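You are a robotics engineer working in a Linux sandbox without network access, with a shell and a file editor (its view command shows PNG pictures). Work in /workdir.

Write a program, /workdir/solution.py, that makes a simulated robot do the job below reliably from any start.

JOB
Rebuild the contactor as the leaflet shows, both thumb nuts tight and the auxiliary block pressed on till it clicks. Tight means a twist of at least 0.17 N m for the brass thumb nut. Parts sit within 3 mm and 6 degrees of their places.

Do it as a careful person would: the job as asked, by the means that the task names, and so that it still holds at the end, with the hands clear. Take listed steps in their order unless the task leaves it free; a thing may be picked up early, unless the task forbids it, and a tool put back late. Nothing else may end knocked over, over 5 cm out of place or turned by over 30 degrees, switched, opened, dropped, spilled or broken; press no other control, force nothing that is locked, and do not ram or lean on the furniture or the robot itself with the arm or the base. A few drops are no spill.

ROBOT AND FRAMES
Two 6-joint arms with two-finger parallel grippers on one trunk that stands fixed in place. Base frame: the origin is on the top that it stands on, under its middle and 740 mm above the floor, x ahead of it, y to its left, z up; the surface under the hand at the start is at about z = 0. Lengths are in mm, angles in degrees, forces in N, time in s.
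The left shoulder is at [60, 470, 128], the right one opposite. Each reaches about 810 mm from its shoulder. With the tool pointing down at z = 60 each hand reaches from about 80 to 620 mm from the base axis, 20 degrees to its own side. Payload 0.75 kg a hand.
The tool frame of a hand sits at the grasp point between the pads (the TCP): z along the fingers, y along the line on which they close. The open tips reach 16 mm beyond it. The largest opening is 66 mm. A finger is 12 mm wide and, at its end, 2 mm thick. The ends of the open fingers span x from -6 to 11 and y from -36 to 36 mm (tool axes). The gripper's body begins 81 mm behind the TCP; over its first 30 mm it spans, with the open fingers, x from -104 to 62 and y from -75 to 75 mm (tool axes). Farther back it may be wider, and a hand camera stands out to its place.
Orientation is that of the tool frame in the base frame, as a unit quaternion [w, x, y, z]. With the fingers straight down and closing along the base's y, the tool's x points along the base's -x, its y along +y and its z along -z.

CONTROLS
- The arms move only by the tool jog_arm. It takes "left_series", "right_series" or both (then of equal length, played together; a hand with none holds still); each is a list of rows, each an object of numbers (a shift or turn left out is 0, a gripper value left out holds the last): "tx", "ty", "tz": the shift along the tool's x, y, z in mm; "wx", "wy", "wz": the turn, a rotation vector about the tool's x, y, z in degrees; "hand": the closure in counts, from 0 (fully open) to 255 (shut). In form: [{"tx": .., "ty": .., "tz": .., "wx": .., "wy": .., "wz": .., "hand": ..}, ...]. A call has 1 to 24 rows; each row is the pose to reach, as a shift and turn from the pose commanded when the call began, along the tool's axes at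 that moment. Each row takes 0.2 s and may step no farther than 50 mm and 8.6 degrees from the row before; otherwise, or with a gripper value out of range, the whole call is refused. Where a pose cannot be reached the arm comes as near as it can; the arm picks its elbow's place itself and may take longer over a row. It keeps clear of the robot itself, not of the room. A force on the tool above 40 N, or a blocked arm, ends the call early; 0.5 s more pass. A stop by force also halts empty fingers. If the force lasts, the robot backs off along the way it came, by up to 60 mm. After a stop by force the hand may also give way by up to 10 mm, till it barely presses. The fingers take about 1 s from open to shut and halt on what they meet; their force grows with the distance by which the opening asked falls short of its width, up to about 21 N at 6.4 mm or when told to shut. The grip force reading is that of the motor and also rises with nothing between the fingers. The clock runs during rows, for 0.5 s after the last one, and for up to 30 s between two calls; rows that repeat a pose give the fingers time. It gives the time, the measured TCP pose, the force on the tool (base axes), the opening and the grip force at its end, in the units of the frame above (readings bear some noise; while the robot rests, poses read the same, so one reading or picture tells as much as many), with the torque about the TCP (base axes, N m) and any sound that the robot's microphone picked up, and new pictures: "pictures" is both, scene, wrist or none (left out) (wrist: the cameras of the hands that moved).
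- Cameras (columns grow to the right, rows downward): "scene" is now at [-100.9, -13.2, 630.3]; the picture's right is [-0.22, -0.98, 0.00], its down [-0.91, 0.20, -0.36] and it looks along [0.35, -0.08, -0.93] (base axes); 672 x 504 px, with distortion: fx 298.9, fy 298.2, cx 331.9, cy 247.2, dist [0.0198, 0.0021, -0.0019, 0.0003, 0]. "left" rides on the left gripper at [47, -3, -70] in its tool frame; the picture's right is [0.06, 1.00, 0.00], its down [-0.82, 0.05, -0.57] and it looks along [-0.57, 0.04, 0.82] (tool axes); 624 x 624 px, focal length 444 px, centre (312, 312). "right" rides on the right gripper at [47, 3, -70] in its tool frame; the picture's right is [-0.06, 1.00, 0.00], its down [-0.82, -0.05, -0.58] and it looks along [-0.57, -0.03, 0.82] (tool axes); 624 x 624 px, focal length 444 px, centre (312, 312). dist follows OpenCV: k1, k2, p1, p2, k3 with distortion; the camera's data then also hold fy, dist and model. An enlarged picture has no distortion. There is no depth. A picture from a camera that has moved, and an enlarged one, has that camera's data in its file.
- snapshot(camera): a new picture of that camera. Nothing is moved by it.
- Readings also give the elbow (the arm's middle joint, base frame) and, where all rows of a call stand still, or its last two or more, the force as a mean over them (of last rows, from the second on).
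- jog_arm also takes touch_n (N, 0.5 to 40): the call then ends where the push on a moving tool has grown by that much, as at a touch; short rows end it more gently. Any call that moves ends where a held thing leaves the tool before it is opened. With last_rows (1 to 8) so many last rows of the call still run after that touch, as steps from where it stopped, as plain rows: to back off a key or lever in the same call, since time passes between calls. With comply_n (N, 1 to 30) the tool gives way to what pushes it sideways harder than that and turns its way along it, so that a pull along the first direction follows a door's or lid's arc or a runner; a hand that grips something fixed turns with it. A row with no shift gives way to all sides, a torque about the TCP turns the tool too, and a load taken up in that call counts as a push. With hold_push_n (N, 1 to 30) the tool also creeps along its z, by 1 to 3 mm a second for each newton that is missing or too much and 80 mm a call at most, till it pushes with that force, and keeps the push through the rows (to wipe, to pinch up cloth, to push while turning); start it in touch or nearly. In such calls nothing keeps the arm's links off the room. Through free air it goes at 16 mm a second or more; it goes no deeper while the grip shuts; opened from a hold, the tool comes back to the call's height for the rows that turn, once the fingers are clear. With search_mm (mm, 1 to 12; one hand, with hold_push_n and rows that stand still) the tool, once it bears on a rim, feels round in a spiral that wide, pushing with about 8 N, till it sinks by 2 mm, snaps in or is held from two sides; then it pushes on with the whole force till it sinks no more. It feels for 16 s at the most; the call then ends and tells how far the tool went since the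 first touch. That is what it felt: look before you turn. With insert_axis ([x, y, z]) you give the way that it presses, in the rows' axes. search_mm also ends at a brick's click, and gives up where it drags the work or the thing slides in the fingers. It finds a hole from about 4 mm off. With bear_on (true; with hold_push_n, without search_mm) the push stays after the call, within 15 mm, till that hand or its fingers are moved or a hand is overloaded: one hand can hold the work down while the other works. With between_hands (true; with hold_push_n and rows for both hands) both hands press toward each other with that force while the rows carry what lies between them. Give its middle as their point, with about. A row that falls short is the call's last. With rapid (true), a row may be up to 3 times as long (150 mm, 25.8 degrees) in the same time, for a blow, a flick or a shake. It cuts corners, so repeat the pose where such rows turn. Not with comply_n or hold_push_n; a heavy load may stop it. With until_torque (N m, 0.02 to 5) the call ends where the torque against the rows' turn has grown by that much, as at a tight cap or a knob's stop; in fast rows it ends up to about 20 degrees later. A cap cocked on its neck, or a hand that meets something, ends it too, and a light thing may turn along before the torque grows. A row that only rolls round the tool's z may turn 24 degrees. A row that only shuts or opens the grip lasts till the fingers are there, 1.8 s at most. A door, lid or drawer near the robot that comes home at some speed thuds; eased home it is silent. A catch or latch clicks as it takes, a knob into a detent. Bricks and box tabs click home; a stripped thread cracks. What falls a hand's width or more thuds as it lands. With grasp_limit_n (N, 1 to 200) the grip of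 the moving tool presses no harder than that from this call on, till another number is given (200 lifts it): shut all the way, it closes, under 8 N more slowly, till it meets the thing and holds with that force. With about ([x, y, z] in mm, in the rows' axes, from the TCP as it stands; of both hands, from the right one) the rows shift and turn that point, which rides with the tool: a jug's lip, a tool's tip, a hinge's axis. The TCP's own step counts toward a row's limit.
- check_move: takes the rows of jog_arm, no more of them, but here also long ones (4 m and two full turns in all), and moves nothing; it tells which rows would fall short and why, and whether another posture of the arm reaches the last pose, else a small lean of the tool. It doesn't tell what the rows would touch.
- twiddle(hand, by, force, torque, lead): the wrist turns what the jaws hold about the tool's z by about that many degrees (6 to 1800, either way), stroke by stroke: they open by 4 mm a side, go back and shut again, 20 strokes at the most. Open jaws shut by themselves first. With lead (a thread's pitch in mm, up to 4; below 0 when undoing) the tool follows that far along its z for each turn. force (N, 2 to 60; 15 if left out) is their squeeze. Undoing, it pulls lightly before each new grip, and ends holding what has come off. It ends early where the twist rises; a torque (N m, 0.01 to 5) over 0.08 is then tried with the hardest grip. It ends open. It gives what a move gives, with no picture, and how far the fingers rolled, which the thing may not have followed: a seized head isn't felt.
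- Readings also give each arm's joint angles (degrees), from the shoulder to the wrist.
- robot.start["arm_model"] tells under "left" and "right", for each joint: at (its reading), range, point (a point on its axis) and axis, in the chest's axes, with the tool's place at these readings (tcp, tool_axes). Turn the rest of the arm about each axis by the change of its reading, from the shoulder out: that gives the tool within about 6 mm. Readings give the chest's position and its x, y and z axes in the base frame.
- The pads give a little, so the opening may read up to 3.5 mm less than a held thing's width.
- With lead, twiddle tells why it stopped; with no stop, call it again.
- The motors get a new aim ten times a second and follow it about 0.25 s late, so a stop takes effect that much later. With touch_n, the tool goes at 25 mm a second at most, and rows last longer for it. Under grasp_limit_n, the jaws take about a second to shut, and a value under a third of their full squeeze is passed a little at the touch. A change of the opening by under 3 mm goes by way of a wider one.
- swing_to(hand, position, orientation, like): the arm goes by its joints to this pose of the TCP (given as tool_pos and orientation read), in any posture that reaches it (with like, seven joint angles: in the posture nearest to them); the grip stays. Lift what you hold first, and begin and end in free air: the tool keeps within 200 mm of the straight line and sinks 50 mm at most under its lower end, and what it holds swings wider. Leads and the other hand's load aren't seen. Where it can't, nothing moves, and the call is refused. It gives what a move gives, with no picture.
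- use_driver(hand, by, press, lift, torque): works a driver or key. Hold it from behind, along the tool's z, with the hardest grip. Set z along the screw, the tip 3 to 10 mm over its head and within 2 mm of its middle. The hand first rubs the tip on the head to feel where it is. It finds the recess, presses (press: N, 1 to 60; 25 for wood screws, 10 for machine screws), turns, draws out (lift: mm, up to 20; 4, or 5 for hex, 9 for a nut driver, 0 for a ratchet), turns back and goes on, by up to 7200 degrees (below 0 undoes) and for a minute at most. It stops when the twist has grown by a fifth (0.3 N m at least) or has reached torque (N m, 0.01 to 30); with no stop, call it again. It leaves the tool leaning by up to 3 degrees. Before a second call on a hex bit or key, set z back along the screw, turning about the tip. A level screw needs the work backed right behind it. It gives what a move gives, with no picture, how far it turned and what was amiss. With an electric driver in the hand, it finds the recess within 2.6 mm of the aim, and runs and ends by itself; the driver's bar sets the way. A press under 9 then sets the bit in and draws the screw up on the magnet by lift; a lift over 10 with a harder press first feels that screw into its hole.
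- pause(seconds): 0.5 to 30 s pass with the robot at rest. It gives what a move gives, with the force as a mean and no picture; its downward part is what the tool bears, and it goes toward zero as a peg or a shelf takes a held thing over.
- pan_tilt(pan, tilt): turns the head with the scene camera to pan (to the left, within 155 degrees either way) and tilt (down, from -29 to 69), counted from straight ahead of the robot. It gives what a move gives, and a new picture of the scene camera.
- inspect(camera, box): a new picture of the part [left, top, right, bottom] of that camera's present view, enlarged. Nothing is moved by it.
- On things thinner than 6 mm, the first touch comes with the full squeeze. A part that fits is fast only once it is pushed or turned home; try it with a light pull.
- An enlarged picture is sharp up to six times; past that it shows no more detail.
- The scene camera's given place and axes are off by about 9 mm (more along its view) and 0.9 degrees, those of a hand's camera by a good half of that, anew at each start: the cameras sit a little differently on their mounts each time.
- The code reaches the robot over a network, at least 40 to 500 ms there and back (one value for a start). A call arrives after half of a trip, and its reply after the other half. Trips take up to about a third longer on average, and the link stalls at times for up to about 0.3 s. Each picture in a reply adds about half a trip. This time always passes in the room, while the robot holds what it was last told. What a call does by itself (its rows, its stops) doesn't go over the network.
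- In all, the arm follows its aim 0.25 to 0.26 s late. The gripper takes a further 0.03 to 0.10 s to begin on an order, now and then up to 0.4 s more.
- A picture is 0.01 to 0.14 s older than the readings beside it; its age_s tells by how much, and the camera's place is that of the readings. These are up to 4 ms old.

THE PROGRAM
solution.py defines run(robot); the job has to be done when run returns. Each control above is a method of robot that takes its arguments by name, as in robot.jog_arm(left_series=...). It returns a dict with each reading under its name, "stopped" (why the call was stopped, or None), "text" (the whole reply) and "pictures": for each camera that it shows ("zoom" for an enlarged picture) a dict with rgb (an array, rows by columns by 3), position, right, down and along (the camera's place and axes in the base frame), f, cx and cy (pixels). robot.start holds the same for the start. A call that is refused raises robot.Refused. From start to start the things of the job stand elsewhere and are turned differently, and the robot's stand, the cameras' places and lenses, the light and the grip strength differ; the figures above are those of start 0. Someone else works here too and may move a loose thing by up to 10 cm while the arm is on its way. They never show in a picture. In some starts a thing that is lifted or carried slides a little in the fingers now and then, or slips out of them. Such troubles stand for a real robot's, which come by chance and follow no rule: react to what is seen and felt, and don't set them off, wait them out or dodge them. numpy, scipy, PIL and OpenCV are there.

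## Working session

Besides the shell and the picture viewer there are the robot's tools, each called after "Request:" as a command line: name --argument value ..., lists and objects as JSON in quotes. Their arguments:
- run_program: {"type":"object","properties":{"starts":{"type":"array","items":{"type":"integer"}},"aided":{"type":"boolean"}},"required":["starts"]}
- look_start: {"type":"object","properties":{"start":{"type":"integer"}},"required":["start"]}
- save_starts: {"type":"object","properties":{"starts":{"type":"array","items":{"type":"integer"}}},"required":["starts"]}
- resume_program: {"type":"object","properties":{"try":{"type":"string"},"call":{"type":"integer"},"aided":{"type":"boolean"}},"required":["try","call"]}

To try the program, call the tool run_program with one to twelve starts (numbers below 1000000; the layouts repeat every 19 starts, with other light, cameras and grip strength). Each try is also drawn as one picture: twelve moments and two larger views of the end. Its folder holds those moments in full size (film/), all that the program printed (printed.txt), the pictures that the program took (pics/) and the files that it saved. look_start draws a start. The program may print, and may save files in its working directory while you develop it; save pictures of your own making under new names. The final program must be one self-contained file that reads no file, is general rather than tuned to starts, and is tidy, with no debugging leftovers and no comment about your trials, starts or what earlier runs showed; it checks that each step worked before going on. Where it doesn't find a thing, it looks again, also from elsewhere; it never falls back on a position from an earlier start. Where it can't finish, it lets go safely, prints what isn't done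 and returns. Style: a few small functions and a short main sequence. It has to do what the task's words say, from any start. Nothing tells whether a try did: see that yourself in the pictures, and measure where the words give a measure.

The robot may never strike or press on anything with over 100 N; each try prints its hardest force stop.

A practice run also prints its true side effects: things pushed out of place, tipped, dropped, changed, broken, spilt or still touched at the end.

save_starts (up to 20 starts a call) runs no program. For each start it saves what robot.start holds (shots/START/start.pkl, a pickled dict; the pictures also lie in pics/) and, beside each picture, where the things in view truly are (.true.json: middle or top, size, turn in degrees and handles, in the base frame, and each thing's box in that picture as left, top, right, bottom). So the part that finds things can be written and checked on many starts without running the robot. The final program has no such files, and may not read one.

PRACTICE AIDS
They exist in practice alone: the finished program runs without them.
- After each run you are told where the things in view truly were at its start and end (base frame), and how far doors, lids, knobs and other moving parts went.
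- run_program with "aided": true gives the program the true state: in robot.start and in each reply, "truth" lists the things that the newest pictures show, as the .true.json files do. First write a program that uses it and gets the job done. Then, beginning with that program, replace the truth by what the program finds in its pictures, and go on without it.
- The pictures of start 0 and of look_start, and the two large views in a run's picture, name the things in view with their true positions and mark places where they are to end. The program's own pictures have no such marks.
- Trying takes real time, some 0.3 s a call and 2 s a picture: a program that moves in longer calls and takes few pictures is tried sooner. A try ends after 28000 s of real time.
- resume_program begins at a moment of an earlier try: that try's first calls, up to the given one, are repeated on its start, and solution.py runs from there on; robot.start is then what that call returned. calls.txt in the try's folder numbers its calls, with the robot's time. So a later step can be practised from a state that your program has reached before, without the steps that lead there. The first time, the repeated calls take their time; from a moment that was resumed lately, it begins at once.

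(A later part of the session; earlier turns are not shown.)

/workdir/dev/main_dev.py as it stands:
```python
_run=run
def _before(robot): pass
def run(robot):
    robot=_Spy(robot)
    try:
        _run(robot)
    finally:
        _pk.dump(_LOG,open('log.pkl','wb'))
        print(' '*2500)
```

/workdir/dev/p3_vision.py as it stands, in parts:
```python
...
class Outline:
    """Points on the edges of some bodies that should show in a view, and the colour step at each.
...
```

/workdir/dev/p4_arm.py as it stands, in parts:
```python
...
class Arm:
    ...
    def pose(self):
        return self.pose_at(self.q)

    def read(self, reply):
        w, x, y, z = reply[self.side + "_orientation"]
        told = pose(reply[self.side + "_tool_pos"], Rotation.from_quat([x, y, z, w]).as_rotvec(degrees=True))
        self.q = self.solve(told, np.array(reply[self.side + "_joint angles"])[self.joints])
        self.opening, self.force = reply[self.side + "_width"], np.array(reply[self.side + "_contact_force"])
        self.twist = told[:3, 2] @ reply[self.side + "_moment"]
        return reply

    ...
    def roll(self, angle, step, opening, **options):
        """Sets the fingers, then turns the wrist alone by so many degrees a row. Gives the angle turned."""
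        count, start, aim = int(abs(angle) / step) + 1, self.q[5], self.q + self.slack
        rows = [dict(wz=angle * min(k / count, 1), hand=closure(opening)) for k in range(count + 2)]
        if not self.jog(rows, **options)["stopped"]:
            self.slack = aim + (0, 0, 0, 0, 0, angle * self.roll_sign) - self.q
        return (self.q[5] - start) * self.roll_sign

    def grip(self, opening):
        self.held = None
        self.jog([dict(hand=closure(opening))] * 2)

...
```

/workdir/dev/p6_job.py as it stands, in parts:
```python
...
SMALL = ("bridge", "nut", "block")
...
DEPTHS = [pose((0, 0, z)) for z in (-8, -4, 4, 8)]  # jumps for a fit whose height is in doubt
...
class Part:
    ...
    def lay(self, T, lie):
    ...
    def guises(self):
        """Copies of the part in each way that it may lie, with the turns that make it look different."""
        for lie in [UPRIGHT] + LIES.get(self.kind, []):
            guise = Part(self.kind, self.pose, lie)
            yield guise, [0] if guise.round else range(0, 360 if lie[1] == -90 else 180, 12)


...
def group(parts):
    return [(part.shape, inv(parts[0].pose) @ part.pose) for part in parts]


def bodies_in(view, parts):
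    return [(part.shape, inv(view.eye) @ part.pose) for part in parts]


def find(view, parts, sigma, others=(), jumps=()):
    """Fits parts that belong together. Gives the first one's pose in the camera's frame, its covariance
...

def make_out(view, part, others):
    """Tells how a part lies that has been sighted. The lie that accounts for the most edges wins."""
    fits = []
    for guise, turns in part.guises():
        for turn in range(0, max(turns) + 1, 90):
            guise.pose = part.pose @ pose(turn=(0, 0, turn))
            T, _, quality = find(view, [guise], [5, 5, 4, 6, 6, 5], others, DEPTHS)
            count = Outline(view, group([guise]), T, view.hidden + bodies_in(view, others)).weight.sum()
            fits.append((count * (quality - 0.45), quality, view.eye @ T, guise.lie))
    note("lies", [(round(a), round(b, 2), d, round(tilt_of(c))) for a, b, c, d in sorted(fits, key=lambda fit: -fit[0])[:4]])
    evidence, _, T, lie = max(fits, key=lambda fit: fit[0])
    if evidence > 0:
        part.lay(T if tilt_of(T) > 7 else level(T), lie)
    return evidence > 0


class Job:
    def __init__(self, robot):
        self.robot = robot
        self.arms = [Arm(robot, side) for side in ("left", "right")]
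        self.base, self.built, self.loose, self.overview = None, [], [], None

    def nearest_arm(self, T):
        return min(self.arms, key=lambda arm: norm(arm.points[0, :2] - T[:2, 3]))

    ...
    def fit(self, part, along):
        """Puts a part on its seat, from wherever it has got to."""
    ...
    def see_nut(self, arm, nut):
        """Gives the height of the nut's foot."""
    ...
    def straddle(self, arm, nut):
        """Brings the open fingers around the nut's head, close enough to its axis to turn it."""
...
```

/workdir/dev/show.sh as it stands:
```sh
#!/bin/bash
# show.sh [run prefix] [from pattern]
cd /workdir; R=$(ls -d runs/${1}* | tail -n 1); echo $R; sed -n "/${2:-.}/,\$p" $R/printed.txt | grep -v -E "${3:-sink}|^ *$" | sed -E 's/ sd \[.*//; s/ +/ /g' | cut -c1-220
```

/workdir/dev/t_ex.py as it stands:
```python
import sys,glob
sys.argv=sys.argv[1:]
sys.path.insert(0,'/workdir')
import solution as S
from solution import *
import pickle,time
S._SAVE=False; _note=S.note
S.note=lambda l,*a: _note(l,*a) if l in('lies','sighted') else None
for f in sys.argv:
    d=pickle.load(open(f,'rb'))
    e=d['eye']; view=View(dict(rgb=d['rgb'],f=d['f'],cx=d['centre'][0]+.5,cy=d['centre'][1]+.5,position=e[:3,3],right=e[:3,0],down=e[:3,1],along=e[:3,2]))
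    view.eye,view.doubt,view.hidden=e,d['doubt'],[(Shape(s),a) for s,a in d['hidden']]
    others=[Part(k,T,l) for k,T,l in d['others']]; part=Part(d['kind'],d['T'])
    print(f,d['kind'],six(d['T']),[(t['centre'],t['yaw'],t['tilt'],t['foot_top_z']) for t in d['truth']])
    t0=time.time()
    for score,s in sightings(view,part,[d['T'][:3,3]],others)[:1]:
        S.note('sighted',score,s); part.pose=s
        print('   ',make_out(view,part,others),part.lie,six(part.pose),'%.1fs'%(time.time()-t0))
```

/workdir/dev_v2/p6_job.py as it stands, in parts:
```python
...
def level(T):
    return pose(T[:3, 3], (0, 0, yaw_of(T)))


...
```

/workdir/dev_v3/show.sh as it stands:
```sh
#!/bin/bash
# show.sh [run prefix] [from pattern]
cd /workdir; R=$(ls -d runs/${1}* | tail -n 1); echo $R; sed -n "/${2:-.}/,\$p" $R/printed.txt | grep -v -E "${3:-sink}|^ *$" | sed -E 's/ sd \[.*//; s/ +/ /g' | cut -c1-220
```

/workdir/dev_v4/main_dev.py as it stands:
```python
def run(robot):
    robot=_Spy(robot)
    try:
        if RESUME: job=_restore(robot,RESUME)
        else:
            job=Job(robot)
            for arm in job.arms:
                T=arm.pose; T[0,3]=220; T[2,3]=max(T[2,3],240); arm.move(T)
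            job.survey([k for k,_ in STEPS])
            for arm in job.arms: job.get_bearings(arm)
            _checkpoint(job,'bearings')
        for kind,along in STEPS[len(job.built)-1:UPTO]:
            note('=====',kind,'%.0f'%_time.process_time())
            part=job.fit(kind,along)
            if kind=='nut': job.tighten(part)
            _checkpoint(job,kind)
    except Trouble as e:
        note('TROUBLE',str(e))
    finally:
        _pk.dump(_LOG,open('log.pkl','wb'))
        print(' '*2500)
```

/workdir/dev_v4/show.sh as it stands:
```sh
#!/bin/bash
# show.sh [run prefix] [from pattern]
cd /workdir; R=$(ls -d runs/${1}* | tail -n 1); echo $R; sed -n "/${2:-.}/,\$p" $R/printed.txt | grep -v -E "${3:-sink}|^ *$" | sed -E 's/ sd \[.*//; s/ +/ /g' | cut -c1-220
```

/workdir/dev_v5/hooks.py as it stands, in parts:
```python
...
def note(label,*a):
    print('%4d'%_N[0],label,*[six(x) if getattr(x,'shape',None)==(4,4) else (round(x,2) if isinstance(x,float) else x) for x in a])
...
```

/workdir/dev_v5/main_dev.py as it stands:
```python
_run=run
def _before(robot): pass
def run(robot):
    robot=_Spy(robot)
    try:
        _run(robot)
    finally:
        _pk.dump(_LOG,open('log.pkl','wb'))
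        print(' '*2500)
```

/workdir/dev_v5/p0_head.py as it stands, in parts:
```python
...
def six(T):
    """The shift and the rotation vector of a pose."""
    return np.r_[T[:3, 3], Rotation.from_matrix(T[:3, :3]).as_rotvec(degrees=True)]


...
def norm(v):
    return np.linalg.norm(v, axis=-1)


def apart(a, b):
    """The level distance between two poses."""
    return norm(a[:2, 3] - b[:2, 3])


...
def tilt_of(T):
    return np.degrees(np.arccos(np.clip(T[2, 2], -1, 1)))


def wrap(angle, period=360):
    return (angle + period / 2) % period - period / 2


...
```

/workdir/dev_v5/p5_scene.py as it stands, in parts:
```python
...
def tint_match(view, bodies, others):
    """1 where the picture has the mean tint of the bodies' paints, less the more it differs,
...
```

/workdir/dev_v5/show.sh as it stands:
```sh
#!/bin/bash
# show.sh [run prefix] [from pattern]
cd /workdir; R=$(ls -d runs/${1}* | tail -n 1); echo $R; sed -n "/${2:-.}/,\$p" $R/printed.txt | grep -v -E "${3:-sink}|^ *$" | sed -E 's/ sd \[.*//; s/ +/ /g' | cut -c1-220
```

```bash
cd /workdir && python3 - <<'E'
s=open('dev/p6_job.py').read()
i=s.index('def make_out'); j=s.index('class Job:')
s=s[:i]+'''def make_out(view, part, others):
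    """Tells how a part lies that has been sighted: the lie that accounts for the most edges wins.
    False if none of them is convincing."""
    fits, bodies = [], bodies_in(view, others)
    for guise, turns in part.guises():
        for turn in range(0, max(turns) + 1, 90):
            guise.pose = part.pose @ pose(turn=(0, 0, turn))
            T, _, quality = find(view, [guise], [5, 5, 4, 6, 6, 5], others, DEPTHS)
            count = Outline(view, group([guise]), T, view.hidden + bodies).weight.sum()
            score = quality * tint_match(view, [(guise.shape, T)], view.hidden + bodies)
            fits.append((count * (quality - 0.4), score, view.eye @ T, guise.lie))
    note("lies", [(round(a), round(b, 2), d, round(tilt_of(c))) for a, b, c, d in sorted(fits, key=lambda fit: -fit[0])[:3]])
    _, score, T, lie = max(fits, key=lambda fit: fit[0])
    if score < (0.45 if part.kind in SMALL else 0.58) or T[2, 3] < -4:
        return False
    part.lay(T if tilt_of(T) > 7 else level(T), lie)
    return True


'''+s[j:]
open('dev/p6_job.py','w').write(s)
s=open('dev/t_ex.py').read()
s=s.replace("    print(f,d['kind'],six(d['T']),[(t['centre'],t['yaw'],t['tilt'],t['foot_top_z']) for t in d['truth']])\n","")
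s=s.replace("S.note=lambda l,*a: _note(l,*a) if l in('lies','sighted') else None","LAST={}\nS.note=lambda l,*a: LAST.__setitem__(l,a)")
s=s[:s.index("        S.note('sighted'")]+'''        part.pose=s
        if score>.3 and apart(s,d['T'])<40:
            ok=make_out(view,part,others); real=any(norm(np.array(t['centre'][:2])-s[:2,3])<12 and t['centre'][2]<40 for t in d['truth'])
            if ok or real: print(f[-22:],d['kind'],'REAL' if real else 'false',ok,round(float(score),2),LAST['lies'][0][:2],six(part.pose)[2].round())
'''
open('dev/t_ex.py','w').write(s)
E
./build.sh && python3 dev/t_ex.py runs/031_start0/ex_*.pkl runs/031_start3/ex_*.pkl runs/031_start18/ex_*.pkl runs/031_start4/ex_*.pkl runs/030*/ex_*.pkl 2>&1 | sed -E 's/ +/ /g; s/np.float[0-9]*//g' | cut -c1-220
```

```text
031_start0/ex_0239.pkl nut REAL True 0.71 [(36, 0.98, (0, 180), 1), (28, 0.83, (0, 0), 1)] 7.0
031_start0/ex_0298.pkl nut REAL True 0.5 [(14, 0.69, (0, -90), 2), (9, 0.59, (0, -90), 5)] 10.0
031_start0/ex_0331.pkl nut REAL True 0.93 [(33, 0.92, (0, 0), 1), (25, 0.79, (0, 180), 1)] 9.0
031_start0/ex_0365.pkl nut REAL True 0.9 [(36, 0.92, (0, 0), 2), (26, 0.78, (0, 180), 2)] 9.0
031_start0/ex_0453.pkl block REAL True 0.79 [(59, 0.79, (0, 180), 1), (21, 0.62, (0, 180), 6)] 11.0
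031_start0/ex_0516.pkl block REAL True 0.62 [(39, 0.66, (0, -90), 4), (17, 0.52, (0, -90), 6)] 9.0
031_start0/ex_0548.pkl block REAL True 0.74 [(83, 0.74, (0, 0), 1), (29, 0.63, (0, 180), 1)] 11.0
031_start0/ex_0585.pkl block REAL True 0.83 [(117, 0.83, (0, 0), 0), (49, 0.71, (0, 180), 1)] 11.0
031_start3/ex_0064.pkl core REAL True 0.84 [(99, 0.83, (90, -90), 1), (25, 0.51, (90, -90), 1)] 9.0
031_start3/ex_0099.pkl core REAL True 0.81 [(94, 0.81, (0, 0), 0), (-26, 0.28, (90, -90), 4)] 10.0
031_start3/ex_0134.pkl core REAL True 0.51 [(106, 0.85, (0, 0), 0), (-14, 0.34, (90, -90), 5)] 10.0
31_start18/ex_0063.pkl deck REAL True 0.7 [(190, 0.71, (0, 0), 1), (-158, 0.17, (0, 0), 9)] 10.0
31_start18/ex_0163.pkl hood REAL True 0.87 [(111, 0.86, (0, 0), 0), (-92, 0.16, (0, 0), 6)] 10.0
031_start4/ex_0499.pkl deck REAL True 0.65 [(173, 0.65, (0, 0), 0), (-203, 0.12, (0, 0), 3)] 11.0
031_start4/ex_0725.pkl deck REAL True 0.64 [(168, 0.64, (0, 0), 0), (-198, 0.12, (0, 0), 4)] 11.0
031_start4/ex_0962.pkl deck REAL True 0.64 [(170, 0.64, (0, 0), 0), (-211, 0.1, (0, 0), 5)] 11.0
Traceback (most recent call last):
 File "/workdir/dev/t_ex.py", line 11, in <module>
 d=pickle.load(open(f,'rb'))
 ~~~~^^^^^^^^
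FileNotFoundError: [Errno 2] No such file or directory: 'runs/030*/ex_*.pkl'
```

```bash
cd /workdir && sed -i 's/if score < (0.45 if part.kind in SMALL else 0.58)/if score < (0.45 if part.kind in SMALL else 0.52)/' dev/p6_job.py && cat > dev/main_twist.py <<'E'
_tighten=Job.tighten
def _rel(job,nut):
    tr=job.robot.snapshot(camera='scene').get('truth',[])
    b=[t for t in tr if 'base' in t['name']]; n=[t for t in tr if 'nut' in t['name'] and norm(np.array(t['centre'][:2])-nut.pose[:2,3])<25]
    return (int(wrap(n[0]['yaw']-b[0]['yaw'])),int(b[0]['yaw']),[int(v) for v in b[0]['centre'][:2]]) if b and n else None
def _steps(job,arm,nut,label,count,step,**kw):
    start=arm.q[5]; out=[]
    for k in range(count):
        arm.roll(step,3,0,**kw); t=-arm.twist
        r=arm.read(job.robot.pause(seconds=1)); x=_rel(job,nut)
        out.append('%d:%.2f/%.2f@%s,%s'%(abs(arm.q[5]-start),t,-arm.twist,*(x[:2] if x else (None,None))))
    note(label,' '.join(out),arm.force)
    return start
def tighten(job,arm,nut):
    let_go=job.let_go; job.let_go=lambda *a:None
    try: _tighten(job,arm,nut)
    finally: del job.let_go
    note('AFTER',_rel(job,nut))
    job.straddle(arm,nut)
    if not hasattr(job,'_cal'):
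        job._cal=1
        start=arm.q[5]; arm.roll(40,20,36); arm.roll(-70,6,0); note('LOOSENED',_rel(job,nut),arm.twist)
        _steps(job,arm,nut,'CAL',24,4)
        arm.roll((start-arm.q[5])*arm.roll_sign,22,36); note('AFTER CAL',_rel(job,nut))
        job.see_nut(arm,nut); job.straddle(arm,nut)
    start=arm.q[5]; arm.roll(100,5,0); note('LONG',_rel(job,nut),arm.twist); arm.roll((start-arm.q[5])*arm.roll_sign,22,36)
    job.see_nut(arm,nut); job.straddle(arm,nut)
    start=arm.q[5]; arm.roll(60,4,0,until_torque=0.2); note('UNTIL 0.2',_rel(job,nut),arm.twist,abs(arm.q[5]-start)); arm.roll((start-arm.q[5])*arm.roll_sign,22,36)
    job.see_nut(arm,nut); job.straddle(arm,nut)
    start=arm.q[5]; arm.roll(60,4,0,until_torque=0.27); note('UNTIL 0.27',_rel(job,nut),arm.twist,abs(arm.q[5]-start)); arm.roll((start-arm.q[5])*arm.roll_sign,22,36)
    job.see_nut(arm,nut); job.straddle(arm,nut)
    try:
        arm.roll(60,20,36)
        arm.read(job.robot.twiddle(hand=arm.side,by=60,force=30,torque=0.22,lead=0.8)); arm.slack=np.zeros(6); arm.shut=False
    except job.robot.Refused as e: note('REFUSED',e)
    note('TWIDDLED',_rel(job,nut),arm.twist,arm.opening)
    arm.grip(36)
    job.let_go(arm)
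Job.tighten=tighten
E
cat dev/main_dev.py >> dev/main_twist.py; ./build.sh dev/main_twist.py
```

```text
(no output)
```

Request:
run_program --starts '[4,1,3,18]' --aided true

```text
start 4: the program ran to its end; ended at 2072 s after 1130 calls; force stops 0; side effects: none; picture: runs/032_start4/film.png
truly, at the start (base frame, mm): contactor base middle [126.0, -4.0, 57.0], turned 90.0 degrees; iron core middle [199.0, -203.0, 28.0], turned 91.0 degrees; yellow coil middle [128.0, -190.0, 21.0], turned 77.0 degrees; red armature middle [51.0, -196.0, 31.0], turned 81.0 degrees; brown contact deck middle [187.0, 195.0, 16.0], turned 84.0 degrees; grey arc hood middle [98.0, 210.0, 25.0], turned 77.0 degrees; copper contact bridge middle [191.0, -299.0, 15.0], turned 90.0 degrees; copper contact bridge middle [119.0, -293.0, 15.0], turned 73.0 degrees; copper contact bridge middle [47.0, -286.0, 15.0], turned 94.0 degrees; brass thumb nut middle [205.0, 295.0, 18.0], turned 81.0 degrees; brass thumb nut middle [144.0, 305.0, 18.0], turned 81.0 degrees; white auxiliary block middle [64.0, 311.0, 27.0], turned 89.0 degrees; magnet board middle [123.0, -245.0, 5.0], turned 85.0 degrees; housing board middle [125.0, 238.0, 9.0], turned 81.0 degrees
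truly, at the end (base frame, mm): contactor base middle [134.0, 45.0, 57.0], turned 76.0 degrees; yellow coil middle [134.0, 45.0, 36.0], turned 75.0 degrees; brown contact deck middle [134.0, 46.0, 76.0], turned 76.0 degrees; grey arc hood middle [134.0, 45.0, 94.0], turned 75.0 degrees; brass thumb nut middle [122.0, 1.0, 109.0], turned 9.0 degrees; brass thumb nut middle [145.0, 90.0, 109.0], turned 41.0 degrees; white auxiliary block middle [134.0, 45.0, 118.0], turned 75.0 degrees; magnet board middle [123.0, -245.0, 5.0], turned 85.0 degrees; housing board middle [125.0, 238.0, 9.0], turned 81.0 degrees; contactor leaflet middle [-176.0, 51.0, 133.0], turned 91.0 degrees

start 1: the program ran to its end; ended at 2835 s after 1953 calls; force stops 1, the hardest at 46 N; side effects: none; picture: runs/032_start1/film.png
truly, at the start (base frame, mm): contactor base middle [142.0, -1.0, 57.0], turned -71.0 degrees; iron core middle [-7.0, 213.0, 28.0], turned -86.0 degrees; yellow coil middle [65.0, 204.0, 21.0], turned -100.0 degrees; red armature middle [141.0, 215.0, 31.0], turned -96.0 degrees; brown contact deck middle [32.0, -191.0, 16.0], turned -106.0 degrees; grey arc hood middle [117.0, -220.0, 25.0], turned -113.0 degrees; copper contact bridge middle [-4.0, 309.0, 15.0], turned -87.0 degrees; copper contact bridge middle [68.0, 307.0, 15.0], turned -104.0 degrees; copper contact bridge middle [140.0, 305.0, 15.0], turned -83.0 degrees; brass thumb nut middle [-3.0, -287.0, 18.0], turned -109.0 degrees; brass thumb nut middle [56.0, -307.0, 18.0], turned -109.0 degrees; white auxiliary block middle [134.0, -325.0, 27.0], turned -101.0 degrees; contactor leaflet middle [372.0, 110.0, 133.0], turned -89.0 degrees; magnet board middle [66.0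, 259.0, 5.0], turned -92.0 degrees; housing board middle [86.0, -243.0, 9.0], turned -109.0 degrees
truly, at the end (base frame, mm): contactor base middle [190.0, 91.0, 57.0], turned -92.0 degrees; yellow coil middle [189.0, 91.0, 36.0], turned -91.0 degrees; brown contact deck middle [190.0, 92.0, 76.0], turned -92.0 degrees; grey arc hood middle [190.0, 92.0, 94.0], turned -92.0 degrees; brass thumb nut middle [188.0, 45.0, 109.0], turned 170.0 degrees; brass thumb nut middle [191.0, 137.0, 109.0], turned 46.0 degrees; white auxiliary block middle [190.0, 92.0, 118.0], turned -92.0 degrees; housing board middle [86.0, -242.0, 9.0], turned -109.0 degrees; magnet board middle [60.0, 278.0, 5.0], turned -87.0 degrees; contactor leaflet middle [484.0, 98.0, 133.0], turned -100.0 degrees

start 3: the program ran to its end; ended at 2542 s after 1591 calls; force stops 0; side effects: none; picture: runs/032_start3/film.png
truly, at the start (base frame, mm): contactor base middle [158.0, 60.0, 57.0], turned -75.0 degrees; iron core middle [40.0, 226.0, 28.0], turned -84.0 degrees; yellow coil middle [112.0, 219.0, 21.0], turned -98.0 degrees; red armature middle [188.0, 231.0, 31.0], turned -94.0 degrees; brown contact deck middle [70.0, -180.0, 16.0], turned -90.0 degrees; grey arc hood middle [160.0, -185.0, 25.0], turned -97.0 degrees; copper contact bridge middle [41.0, 322.0, 15.0], turned -85.0 degrees; copper contact bridge middle [113.0, 322.0, 15.0], turned -102.0 degrees; copper contact bridge middle [185.0, 321.0, 15.0], turned -81.0 degrees; brass thumb nut middle [63.0, -282.0, 18.0], turned -93.0 degrees; brass thumb nut middle [125.0, -285.0, 18.0], turned -93.0 degrees; white auxiliary block middle [205.0, -281.0, 27.0], turned -85.0 degrees; magnet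 board middle [113.0, 274.0, 5.0], turned -90.0 degrees; housing board middle [136.0, -216.0, 9.0], turned -93.0 degrees; contactor leaflet middle [461.0, 98.0, 133.0], turned -95.0 degrees
truly, at the end (base frame, mm): contactor base middle [157.0, 70.0, 57.0], turned -84.0 degrees; yellow coil middle [156.0, 69.0, 36.0], turned -84.0 degrees; brown contact deck middle [157.0, 70.0, 76.0], turned -84.0 degrees; grey arc hood middle [157.0, 69.0, 94.0], turned -84.0 degrees; brass thumb nut middle [162.0, 24.0, 109.0], turned -135.0 degrees; brass thumb nut middle [152.0, 116.0, 109.0], turned -16.0 degrees; white auxiliary block middle [157.0, 69.0, 118.0], turned -84.0 degrees; magnet board middle [113.0, 274.0, 5.0], turned -90.0 degrees; housing board middle [136.0, -216.0, 9.0], turned -93.0 degrees; contactor leaflet middle [461.0, 98.0, 133.0], turned -95.0 degrees

start 18: the program ran to its end; ended at 2695 s after 1650 calls; force stops 0; side effects: none; picture: runs/032_start18/film.png
truly, at the start (base frame, mm): contactor base middle [164.0, -40.0, 57.0], turned -96.0 degrees; iron core middle [52.0, 137.0, 28.0], turned -72.0 degrees; yellow coil middle [124.0, 145.0, 21.0], turned -86.0 degrees; red armature middle [195.0, 173.0, 31.0], turned -82.0 degrees; brown contact deck middle [26.0, -247.0, 16.0], turned -94.0 degrees; grey arc hood middle [115.0, -258.0, 25.0], turned -101.0 degrees; copper contact bridge middle [32.0, 230.0, 15.0], turned -73.0 degrees; copper contact bridge middle [102.0, 245.0, 15.0], turned -90.0 degrees; copper contact bridge middle [173.0, 260.0, 15.0], turned -69.0 degrees; brass thumb nut middle [11.0, -348.0, 18.0], turned -97.0 degrees; brass thumb nut middle [73.0, -355.0, 18.0], turned -97.0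 degrees; white auxiliary block middle [153.0, -357.0, 27.0], turned -89.0 degrees; contactor leaflet middle [413.0, -122.0, 133.0], turned -78.0 degrees; magnet board middle [112.0, 198.0, 5.0], turned -78.0 degrees; housing board middle [90.0, -287.0, 9.0], turned -97.0 degrees
truly, at the end (base frame, mm): contactor base middle [233.0, 74.0, 57.0], turned -172.0 degrees; iron core middle [233.0, 73.0, 31.0], turned -172.0 degrees; yellow coil middle [233.0, 73.0, 36.0], turned -172.0 degrees; red armature middle [233.0, 74.0, 74.0], turned -172.0 degrees; brown contact deck middle [233.0, 73.0, 76.0], turned -172.0 degrees; grey arc hood middle [233.0, 73.0, 94.0], turned -172.0 degrees; brass thumb nut middle [279.0, 80.0, 109.0], turned -83.0 degrees; brass thumb nut middle [188.0, 67.0, 109.0], turned 146.0 degrees; white auxiliary block middle [233.0, 73.0, 118.0], turned 8.0 degrees; magnet board middle [112.0, 217.0, 5.0], turned -74.0 degrees; housing board middle [90.0, -287.0, 9.0], turned -97.0 degrees; contactor leaflet middle [442.0, -120.0, 133.0], turned -85.0 degrees
```

```bash
cd /workdir; for s in 4 3; do dev/show.sh 032_start$s "." "xxxx" | grep -E "runs/|=====|Mishap|mishap|seated|wrench|A nut|AFTER|CAL|LOOS|LONG|UNTIL|TWID|REFUS|STOPPED (twid|jog_arm stopped in row [0-9]+ \(.*\): (the force|a force))|rolled:|search base|rebuilt|Given|parked" | cut -c1-460; done
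```

```text
runs/032_start4
 11 search base [(0.78, array([125.07, -1.59, 0.7 , 90.23]))]
 25 ===== core 0 70
 99 seated 0.64 [ 0.32 -0.41 0.69 -0.34 0.19 -0.08]
 99 ===== coil 0 76
 165 seated 0.8 [ 0.63 0.01 -0.37 0.71 -0.36 -0.01]
 165 ===== armature 0 85
 228 seated 0.77 [ 0.39 0.54 0.56 -0.02 -0.03 -0.1 ]
 228 ===== deck 0 92
Mishap: the deck has slid in the fingers.
 254 mishap TRUE deck 70 -4 foot 124 tilt 0 yaw 90
 276 search base 0.74 [ 0.08 -0.55 0.49 0. 0. -0.09]
 330 seated 0.68 [ 0.24 0.48 0.24 -0.07 -0.12 0. ]
 330 ===== bridge -22 133
 382 seated 0.82 [-0.06 -0.49 -0.37 -0.22 -0.03 0.26]
 382 ===== bridge 0 139
 426 seated 0.79 [-0. -0.06 -0.6 0.73 -0.38 0.47]
 426 ===== bridge 22 144
 484 seated 0.79 [-0.3 0.33 -0.45 0.76 -0.43 0.7 ]
 484 ===== hood 0 150
 532 seated 0.76 [ 0.01 0.47 0.44 0.78 0.05 -0.53]
 532 ===== nut -46 157
 580 seated 0.76 [ 0.11 0.82 -0.18 0.37 -0.78 0.27]
 640 wrench [0.19 0.21 0.2 0.15 0.2 0.23 0.28 0.31 0.24 0.16]
A nut is down, with a twist of 0.20 N m.
 642 AFTER (-52, 89, [126, -3])
 645 LOOSENED (-39, 90, [126, -2]) 0.16
 717 CAL 3:0.19/0.09@-39,89 7:0.22/0.12@-43,89 11:0.27/0.10@-46,89 15:0.29/0.14@-50,89 19:0.36/0.14@-53,89 23:0.32/0.14@-56,89 27:0.41/0.17@-59,89 31:0.16/0.09@-59,89 35:0.18/0.15@-59,88 39:0.29/0.16@-59,88 43:0.23/0.13@
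 719 AFTER CAL None
Mishap: the contactor is not where it was.
 721 mishap TRUE nut 122 -22 foot 102 tilt 0 yaw 27 | nut 144 305 foot 10 tilt 0 yaw 81
 732 search base 0.71 [27.93 0.63 1.08 0. 0. -3.1 ]
 734 seated 0.92 [ 0.15 0.78 -5.83 0.23 0.29 -0.14]
 772 wrench [0.21 0.21 0.22 0.2 0.15 0.1 0.2 0.25 0.18 0.2 ]
A nut is down, with a twist of 0.15 N m.
 786 wrench [0.2 0.17 0.2 0.17 0.21 0.11 0.24 0.17 0.15 0.15]
A nut is down, with a twist of 0.14 N m.
 800 wrench [0.14 0.23 0.29 0.29 0.19 0.23 0.29 0.28 0.2 0.26]
A nut is down, with a twist of 0.21 N m.
 802 AFTER (-64, 84, [126, 29])
 804 LONG (-64, 82, [129, 37]) 0.03
 814 UNTIL 0.2 (-65, 80, [130, 44]) 0.12 57.17
 829 UNTIL 0.27 (-67, 79, [130, 47]) -0.29 58.91
 843 STOPPED twiddle the twist at the wrist rose to the torque asked for
 843 TEXT fingers rolled: 20.0
 844 TWIDDLED (-67, 79, [130, 47]) 0.05 35.7
 848 ===== nut 46 196
 922 seated 0.82 [ 0.41 0.78 -0.29 0.27 -1.06 -0.06]
 987 wrench [0.23 0.17 0.18 0.13 0.17 0.23 0.27 0.18 0.18 0.23]
A nut is down, with a twist of 0.16 N m.
1001 wrench [0.2 0.25 0.23 0.16 0.21 0.22 0.25 0.07 0.15 0.17]
A nut is down, with a twist of 0.16 N m.
1028 wrench [0.24 0.18 0.15 0.2 0.25 0.22 0.12 0.28 0.26 0.2 ]
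A nut is down, with a twist of 0.18 N m.
1030 AFTER (-28, 79, [130, 49])
1037 LONG (-31, 77, [132, 47]) -0.13
1049 UNTIL 0.2 (-32, 76, [133, 49]) -0.08 59.97
1058 UNTIL 0.27 (-33, 76, [133, 49]) -0.21 59.45
1073 STOPPED twiddle the twist at the wrist rose to the torque asked for
1073 TEXT fingers rolled: 59.0
1074 TWIDDLED (-35, 76, [134, 45]) -0.05 65.4
1078 ===== block 0 218
1127 seated 0.7 [0.78 0.23 1.27 0.09 0.24 0.05]
The contactor is rebuilt.
runs/032_start3
 11 search base [(0.87, array([158.04, 57.3 , -3.59, 104.38])), (0.36, array([152.33, 73.01, -0.24, 104.35]))]
 26 ===== core 0 70
 144 seated 0.76 [-0.38 0.97 0.28 1.08 -0.09 0.05]
 144 ===== coil 0 79
 209 seated 0.75 [-0.45 -0.15 0.12 -0.46 -0.09 0.11]
 209 ===== armature 0 88
Mishap: the armature is not between the fingers.
 228 mishap TRUE armature 186 232 foot 10 tilt 0 yaw -94
 240 search base 0.86 [-0.69 0.1 -3.65 0. 0. -0.03]
Mishap: the armature has slid in the fingers.
 306 mishap TRUE armature 159 58 foot 129 tilt 0 yaw -75
 326 search base 0.86 [-2.41 0.06 -3.86 0. 0. -0.02]
 391 seated 0.75 [-0.29 0.44 0.41 -0.06 0.02 0.13]
 391 ===== deck 0 191
 445 seated 0.67 [-0.43 0.13 0.47 0.34 0.17 -0.2 ]
 445 ===== bridge -22 197
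 496 seated 0.81 [-0.22 -0.57 0.82 -0.44 0.84 0.47]
 496 ===== bridge 0 203
 560 seated 0.77 [-0.01 0.05 -0.25 -0.56 -1.02 0.16]
 560 ===== bridge 22 208
 628 seated 0.74 [-0.16 -0.69 -0.38 -0.53 -0.36 0.14]
 628 ===== hood 0 214
 688 seated 0.83 [-0.78 0.13 0.3 -0.34 0.05 0.04]
 688 ===== nut -46 222
 751 seated 0.85 [-0.51 0.69 -0.86 0.8 1.02 0.01]
 846 wrench [0.18 0.16 0.14 0.19 0.26 0.26 0.29 0.36 0.18 0.18]
A nut is down, with a twist of 0.22 N m.
 848 AFTER (-46, -76, [158, 62])
 855 LOOSENED (-15, -75, [158, 62]) 0.18
 927 CAL 2:0.14/0.07@-17,-75 7:0.16/0.10@-21,-75 10:0.14/0.09@-24,-75 14:0.19/0.05@-28,-75 18:0.16/0.13@-31,-75 22:0.19/0.10@-35,-75 26:0.23/0.09@-37,-75 30:0.20/0.12@-39,-75 34:0.25/0.14@-41,-75 38:0.19/0.14@-41,-75 42:
 929 AFTER CAL (-49, -77, [158, 63])
 946 LONG (-51, -81, [155, 67]) -0.26
 981 UNTIL 0.2 (-51, -80, [155, 65]) 0.14 4.22
 985 UNTIL 0.27 (-51, -81, [155, 66]) 0.14 6.16
 991 STOPPED twiddle the twist at the wrist rose to the torque asked for
 991 TEXT fingers rolled: 5.0
 992 TWIDDLED (-51, -81, [155, 66]) 0.05 36.4
 996 ===== nut 46 253
Mishap: the nut would not go in.
1223 mishap TRUE nut 162 21 foot 102 tilt 0 yaw -132 | nut 150 113 foot 121 tilt 4 yaw 0
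1244 search base 0.76 [-1.54 0.06 -3.65 0. 0. -0.37]
Mishap: the nut is nowhere to be seen.
1312 mishap TRUE nut 162 21 foot 102 tilt 0 yaw -132 | nut 118 -180 foot 10 tilt 0 yaw 2
1323 search base 0.75 [-1.53 0.06 -3.66 0. 0. -0.37]
1415 seated 0.82 [-0.88 0.82 0.14 0.41 1.68 -0.19]
1484 wrench [0.16 0.13 0.22 0.22 0.23 0.22 0.18 0.2 0.21 0.25]
A nut is down, with a twist of 0.15 N m.
1498 wrench [0.35 0.25 0.2 0.16 0.1 0.28 0.26 0.18 0.18 0.27]
A nut is down, with a twist of 0.21 N m.
1500 AFTER (73, -81, [154, 71])
1502 LONG (69, -84, [157, 69]) -0.09
1512 UNTIL 0.2 (69, -84, [157, 69]) 0.18 3.85
1516 UNTIL 0.27 (68, -84, [157, 70]) 0.13 27.24
1522 STOPPED twiddle the twist at the wrist rose to the torque asked for
1522 TEXT fingers rolled: 0.0
1523 TWIDDLED (68, -84, [157, 70]) 0.03 35.4
1527 ===== block 0 413
1588 seated 0.74 [-0.64 0.21 1.2 -0.13 -0.49 0. ]
The contactor is rebuilt.
```

```bash
cd /workdir && for s in 1 18; do dev/show.sh 032_start$s "." "xxxx" | grep -E "runs/|=====|Mishap|mishap|wrench|A nut|AFTER|LOOS|LONG|UNTIL|TWID|REFUS|STOPPED (twid|jog_arm stopped in row [0-9]+ \(.*\): (the force|a force))|rolled:|rebuilt|Given|parked" | cut -c1-200; done; grep -h " CAL " runs/032_start*/printed.txt | grep -v AFTER
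```

```text
runs/032_start18
 25 ===== core 0 70
 88 ===== coil 0 76
 154 ===== armature 0 85
 214 ===== deck 0 91
 276 ===== bridge -22 98
 336 ===== bridge 0 103
 391 ===== bridge 22 109
 446 ===== hood 0 115
Mishap: the hood left the fingers.
 465 mishap TRUE hood 116 -260 foot 10 tilt 0 yaw -102
 547 ===== nut -46 152
Mishap: the right arm met something.
 554 mishap TRUE nut 11 -348 foot 10 tilt 0 yaw -97 | nut 73 -355 foot 10 tilt 0 yaw -97
 693 wrench [0.16 0.15 0.21 0.23 0.2 0.14 0.18 0.24 0.27 0.19]
A nut is down, with a twist of 0.17 N m.
 695 AFTER (-14, -96, [164, -41])
 698 LOOSENED (36, -96, [164, -41]) 0.12
 772 AFTER CAL (-15, -96, [165, -40])
 775 LONG (-27, -95, [168, -37]) 0.04
Mishap: the contactor is not where it was.
 778 mishap TRUE nut 11 -348 foot 10 tilt 0 yaw -97 | nut 167 -69 foot 102 tilt 0 yaw -121
 826 wrench [0.17 0.16 0.23 0.3 0.24 0.15 0.22 0.22 0.36 0.23]
A nut is down, with a twist of 0.22 N m.
 828 AFTER (-29, -96, [171, -20])
 830 LONG (-31, -120, [194, -21]) 0.03
Mishap: the contactor is not where it was.
 833 mishap TRUE nut 11 -348 foot 10 tilt 0 yaw -97 | nut 169 -51 foot 102 tilt 0 yaw -153
 874 wrench [0.27 0.26 0.16 0.21 0.28 0.33 0.26 0.19 0.42 0.46]
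A nut is down, with a twist of 0.32 N m.
 876 AFTER (-34, -124, [193, -8])
 878 LONG (-34, -125, [196, 0]) 0.03
Mishap: the contactor is not where it was.
 881 mishap TRUE nut 11 -348 foot 10 tilt 0 yaw -97 | nut 169 -37 foot 102 tilt 0 yaw -159
 927 wrench [0.16 0.27 0.19 0.17 0.24 0.22 0.2 0.22 0.19 0.3 ]
A nut is down, with a twist of 0.19 N m.
 929 AFTER (-35, -128, [196, 4])
 947 LONG (-36, -131, [198, 9]) 0.04
Mishap: the contactor is not where it was.
 950 mishap TRUE nut 11 -348 foot 10 tilt 0 yaw -97 | nut 166 -11 foot 102 tilt 0 yaw -171
 989 wrench [0.22 0.17 0.12 0.21 0.3 0.26 0.12 0.21 0.26 0.29]
A nut is down, with a twist of 0.20 N m.
 991 AFTER (-37, -136, [198, 23])
 993 LONG (-38, -140, [202, 28]) 0.05
Mishap: the contactor is not where it was.
 996 mishap TRUE nut 11 -348 foot 10 tilt 0 yaw -97 | nut 164 11 foot 102 tilt 0 yaw 178
1071 wrench [0.17 0.25 0.35 0.09 0.17 0.22 0.18 0.21 0.18 0.32]
A nut is down, with a twist of 0.22 N m.
1073 AFTER (-38, -149, [203, 40])
Mishap: the contactor is not where it was.
1082 mishap TRUE nut 11 -348 foot 10 tilt 0 yaw -97 | nut 163 17 foot 102 tilt 0 yaw 173
1131 wrench [0.16 0.18 0.28 0.27 0.18 0.21 0.25 0.3 0.21 0.15]
A nut is down, with a twist of 0.20 N m.
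1133 AFTER (-39, -151, [203, 43])
1158 LONG (-39, -152, [209, 40]) 0.06
Mishap: the contactor is not where it was.
1161 mishap TRUE nut 11 -348 foot 10 tilt 0 yaw -97 | nut 169 32 foot 102 tilt 0 yaw 164
1206 wrench [0.21 0.23 0.14 0.21 0.31 0.29 0.15 0.17 0.25 0.33]
A nut is down, with a twist of 0.23 N m.
1208 AFTER (-40, -158, [212, 52])
1210 LONG (-40, -159, [218, 55]) 0.06
Mishap: the contactor is not where it was.
1213 mishap TRUE nut 11 -348 foot 10 tilt 0 yaw -97 | nut 173 43 foot 102 tilt 0 yaw 159
1258 wrench [0.16 0.25 0.21 0.2 0.14 0.24 0.23 0.19 0.16 0.14]
A nut is down, with a twist of 0.16 N m.
1278 wrench [0.19 0.24 0.25 0.19 0.19 0.24 0.26 0.2 0.19 0.26]
A nut is down, with a twist of 0.18 N m.
1280 AFTER (-41, -162, [216, 59])
1287 LONG (-42, -160, [225, 59]) 0.04
1308 UNTIL 0.2 (-41, -166, [237, 82]) -0.13 59.47
1312 UNTIL 0.27 (-41, -166, [237, 82]) -0.21 59.27
1316 STOPPED twiddle the twist at the wrist rose to the torque asked for
1316 TEXT fingers rolled: 30.0
1317 TWIDDLED (-42, -166, [237, 82]) 0.02 35.5
1321 ===== nut 46 435
Mishap: a move was refused (row 1 steps farther than a row can; nothing moved).
1362 mishap TRUE nut 257 37 foot 101 tilt 2 yaw 112 | nut 186 65 foot 102 tilt 0 yaw 148
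1516 wrench [0.2 0.19 0.21 0.19 0.16 0.24 0.32 0.28 0.24 0.15]
A nut is down, with a twist of 0.20 N m.
1518 AFTER (103, -170, [230, 73])
1520 LONG (92, -173, [233, 72]) -0.16
1535 UNTIL 0.2 (91, -173, [233, 72]) 0.15 15.53
1551 UNTIL 0.27 (90, -172, [233, 73]) 0.11 51.64
1564 TEXT fingers rolled: 60.0
1565 TWIDDLED (89, -172, [233, 74]) -0.02 36.3
1569 ===== block 0 486
The contactor is rebuilt.
runs/032_start18
 25 ===== core 0 70
 88 ===== coil 0 76
 154 ===== armature 0 85
 214 ===== deck 0 91
 276 ===== bridge -22 98
 336 ===== bridge 0 103
 391 ===== bridge 22 109
 446 ===== hood 0 115
Mishap: the hood left the fingers.
 465 mishap TRUE hood 116 -260 foot 10 tilt 0 yaw -102
 547 ===== nut -46 152
Mishap: the right arm met something.
 554 mishap TRUE nut 11 -348 foot 10 tilt 0 yaw -97 | nut 73 -355 foot 10 tilt 0 yaw -97
 693 wrench [0.16 0.15 0.21 0.23 0.2 0.14 0.18 0.24 0.27 0.19]
A nut is down, with a twist of 0.17 N m.
 695 AFTER (-14, -96, [164, -41])
 698 LOOSENED (36, -96, [164, -41]) 0.12
 772 AFTER CAL (-15, -96, [165, -40])
 775 LONG (-27, -95, [168, -37]) 0.04
Mishap: the contactor is not where it was.
 778 mishap TRUE nut 11 -348 foot 10 tilt 0 yaw -97 | nut 167 -69 foot 102 tilt 0 yaw -121
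 826 wrench [0.17 0.16 0.23 0.3 0.24 0.15 0.22 0.22 0.36 0.23]
A nut is down, with a twist of 0.22 N m.
 828 AFTER (-29, -96, [171, -20])
 830 LONG (-31, -120, [194, -21]) 0.03
Mishap: the contactor is not where it was.
 833 mishap TRUE nut 11 -348 foot 10 tilt 0 yaw -97 | nut 169 -51 foot 102 tilt 0 yaw -153
 874 wrench [0.27 0.26 0.16 0.21 0.28 0.33 0.26 0.19 0.42 0.46]
A nut is down, with a twist of 0.32 N m.
 876 AFTER (-34, -124, [193, -8])
 878 LONG (-34, -125, [196, 0]) 0.03
Mishap: the contactor is not where it was.
 881 mishap TRUE nut 11 -348 foot 10 tilt 0 yaw -97 | nut 169 -37 foot 102 tilt 0 yaw -159
 927 wrench [0.16 0.27 0.19 0.17 0.24 0.22 0.2 0.22 0.19 0.3 ]
A nut is down, with a twist of 0.19 N m.
 929 AFTER (-35, -128, [196, 4])
 947 LONG (-36, -131, [198, 9]) 0.04
Mishap: the contactor is not where it was.
 950 mishap TRUE nut 11 -348 foot 10 tilt 0 yaw -97 | nut 166 -11 foot 102 tilt 0 yaw -171
 989 wrench [0.22 0.17 0.12 0.21 0.3 0.26 0.12 0.21 0.26 0.29]
A nut is down, with a twist of 0.20 N m.
 991 AFTER (-37, -136, [198, 23])
 993 LONG (-38, -140, [202, 28]) 0.05
Mishap: the contactor is not where it was.
 996 mishap TRUE nut 11 -348 foot 10 tilt 0 yaw -97 | nut 164 11 foot 102 tilt 0 yaw 178
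1071 wrench [0.17 0.25 0.35 0.09 0.17 0.22 0.18 0.21 0.18 0.32]
A nut is down, with a twist of 0.22 N m.
1073 AFTER (-38, -149, [203, 40])
Mishap: the contactor is not where it was.
1082 mishap TRUE nut 11 -348 foot 10 tilt 0 yaw -97 | nut 163 17 foot 102 tilt 0 yaw 173
1131 wrench [0.16 0.18 0.28 0.27 0.18 0.21 0.25 0.3 0.21 0.15]
A nut is down, with a twist of 0.20 N m.
1133 AFTER (-39, -151, [203, 43])
1158 LONG (-39, -152, [209, 40]) 0.06
Mishap: the contactor is not where it was.
1161 mishap TRUE nut 11 -348 foot 10 tilt 0 yaw -97 | nut 169 32 foot 102 tilt 0 yaw 164
1206 wrench [0.21 0.23 0.14 0.21 0.31 0.29 0.15 0.17 0.25 0.33]
A nut is down, with a twist of 0.23 N m.
1208 AFTER (-40, -158, [212, 52])
1210 LONG (-40, -159, [218, 55]) 0.06
Mishap: the contactor is not where it was.
1213 mishap TRUE nut 11 -348 foot 10 tilt 0 yaw -97 | nut 173 43 foot 102 tilt 0 yaw 159
1258 wrench [0.16 0.25 0.21 0.2 0.14 0.24 0.23 0.19 0.16 0.14]
A nut is down, with a twist of 0.16 N m.
1278 wrench [0.19 0.24 0.25 0.19 0.19 0.24 0.26 0.2 0.19 0.26]
A nut is down, with a twist of 0.18 N m.
1280 AFTER (-41, -162, [216, 59])
1287 LONG (-42, -160, [225, 59]) 0.04
1308 UNTIL 0.2 (-41, -166, [237, 82]) -0.13 59.47
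1312 UNTIL 0.27 (-41, -166, [237, 82]) -0.21 59.27
1316 STOPPED twiddle the twist at the wrist rose to the torque asked for
1316 TEXT fingers rolled: 30.0
1317 TWIDDLED (-42, -166, [237, 82]) 0.02 35.5
1321 ===== nut 46 435
Mishap: a move was refused (row 1 steps farther than a row can; nothing moved).
1362 mishap TRUE nut 257 37 foot 101 tilt 2 yaw 112 | nut 186 65 foot 102 tilt 0 yaw 148
1516 wrench [0.2 0.19 0.21 0.19 0.16 0.24 0.32 0.28 0.24 0.15]
A nut is down, with a twist of 0.20 N m.
1518 AFTER (103, -170, [230, 73])
1520 LONG (92, -173, [233, 72]) -0.16
1535 UNTIL 0.2 (91, -173, [233, 72]) 0.15 15.53
1551 UNTIL 0.27 (90, -172, [233, 73]) 0.11 51.64
1564 TEXT fingers rolled: 60.0
1565 TWIDDLED (89, -172, [233, 74]) -0.02 36.3
1569 ===== block 0 486
The contactor is rebuilt.
 779 CAL 2:0.23/0.12@-64,-70 6:0.20/0.12@-67,-70 11:0.25/0.18@-71,-70 14:0.28/0.16@-75,-70 19:0.31/0.17@-77,-71 22:0.35/0.15@-81,-71 26:0.32/0.21@-84,-71 30:0.43/0.22@-87,-71 35:0.27/0.15@-89,-71 39:0.22/0.15@-89,-71 43:0.30/0.15@-89,-71 47:0.30/0.15@-89,-72 51:0.23/0.11@-89,-72 55:0.24/0.11@-89,-72 58:0.34/0.21@-90,-72 63:0.18/0.07@-91,-72 67:0.18/0.10@-91,-72 71:0.05/-0.00@-90,-72 75:0.03/0.04@-90,-72 79:0.09/0.08@-90,-72 83:0.01/0.02@-91,-71 87:0.06/0.07@-91,-71 91:0.06/0.05@-91,-71 95:0.05/0.02@-91,-71 [0.1 0.7 1.3]
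 770 CAL 3:0.11/0.06@33,-96 7:0.09/0.04@29,-96 11:0.08/0.04@24,-96 15:0.10/0.10@21,-96 19:0.12/0.10@17,-96 23:0.10/0.12@13,-96 27:0.18/0.09@9,-96 31:0.09/0.09@5,-96 35:0.14/0.08@1,-96 39:0.15/0.10@-2,-96 43:0.19/0.11@-5,-96 47:0.18/0.05@-7,-96 51:0.23/0.09@-9,-96 55:0.10/0.11@-9,-96 59:0.19/0.10@-10,-96 63:0.13/0.10@-10,-96 67:0.17/0.10@-10,-96 71:0.18/0.13@-11,-96 74:0.23/0.12@-12,-96 79:0.25/0.12@-13,-96 83:0.14/0.10@-13,-96 86:0.20/0.13@-14,-96 91:0.23/0.10@-14,-96 95:0.21/0.13@-15,-96 [-1.8 -6.1  0.3]
 927 CAL 2:0.14/0.07@-17,-75 7:0.16/0.10@-21,-75 10:0.14/0.09@-24,-75 14:0.19/0.05@-28,-75 18:0.16/0.13@-31,-75 22:0.19/0.10@-35,-75 26:0.23/0.09@-37,-75 30:0.20/0.12@-39,-75 34:0.25/0.14@-41,-75 38:0.19/0.14@-41,-75 42:0.14/0.15@-42,-75 47:0.20/0.11@-42,-75 50:0.31/0.16@-42,-76 54:0.28/0.15@-44,-76 58:0.31/0.14@-46,-76 62:0.30/0.17@-47,-76 66:0.25/0.13@-47,-77 70:0.17/0.12@-47,-77 74:0.21/0.13@-47,-77 78:0.25/0.16@-48,-77 82:0.22/0.15@-48,-77 86:0.15/0.11@-48,-77 90:0.20/0.14@-48,-77 94:0.32/0.17@-49,-77 [-4.2  1.8  1.8]
 717 CAL 3:0.19/0.09@-39,89 7:0.22/0.12@-43,89 11:0.27/0.10@-46,89 15:0.29/0.14@-50,89 19:0.36/0.14@-53,89 23:0.32/0.14@-56,89 27:0.41/0.17@-59,89 31:0.16/0.09@-59,89 35:0.18/0.15@-59,88 39:0.29/0.16@-59,88 43:0.23/0.13@-60,88 47:0.13/0.05@-60,88 51:0.19/0.13@-60,88 55:0.10/0.12@-60,88 57:-0.01/-0.06@-59,88 61:0.07/0.07@-59,88 65:0.04/0.09@-59,88 69:0.05/0.06@-59,88 73:0.09/0.07@-59,88 77:0.05/0.05@-59,88 81:0.06/0.04@-59,88 85:0.09/0.04@-59,88 89:0.06/0.04@-59,88 93:0.06/0.02@-59,88 [-0.5 -1.8 -0.3]
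```

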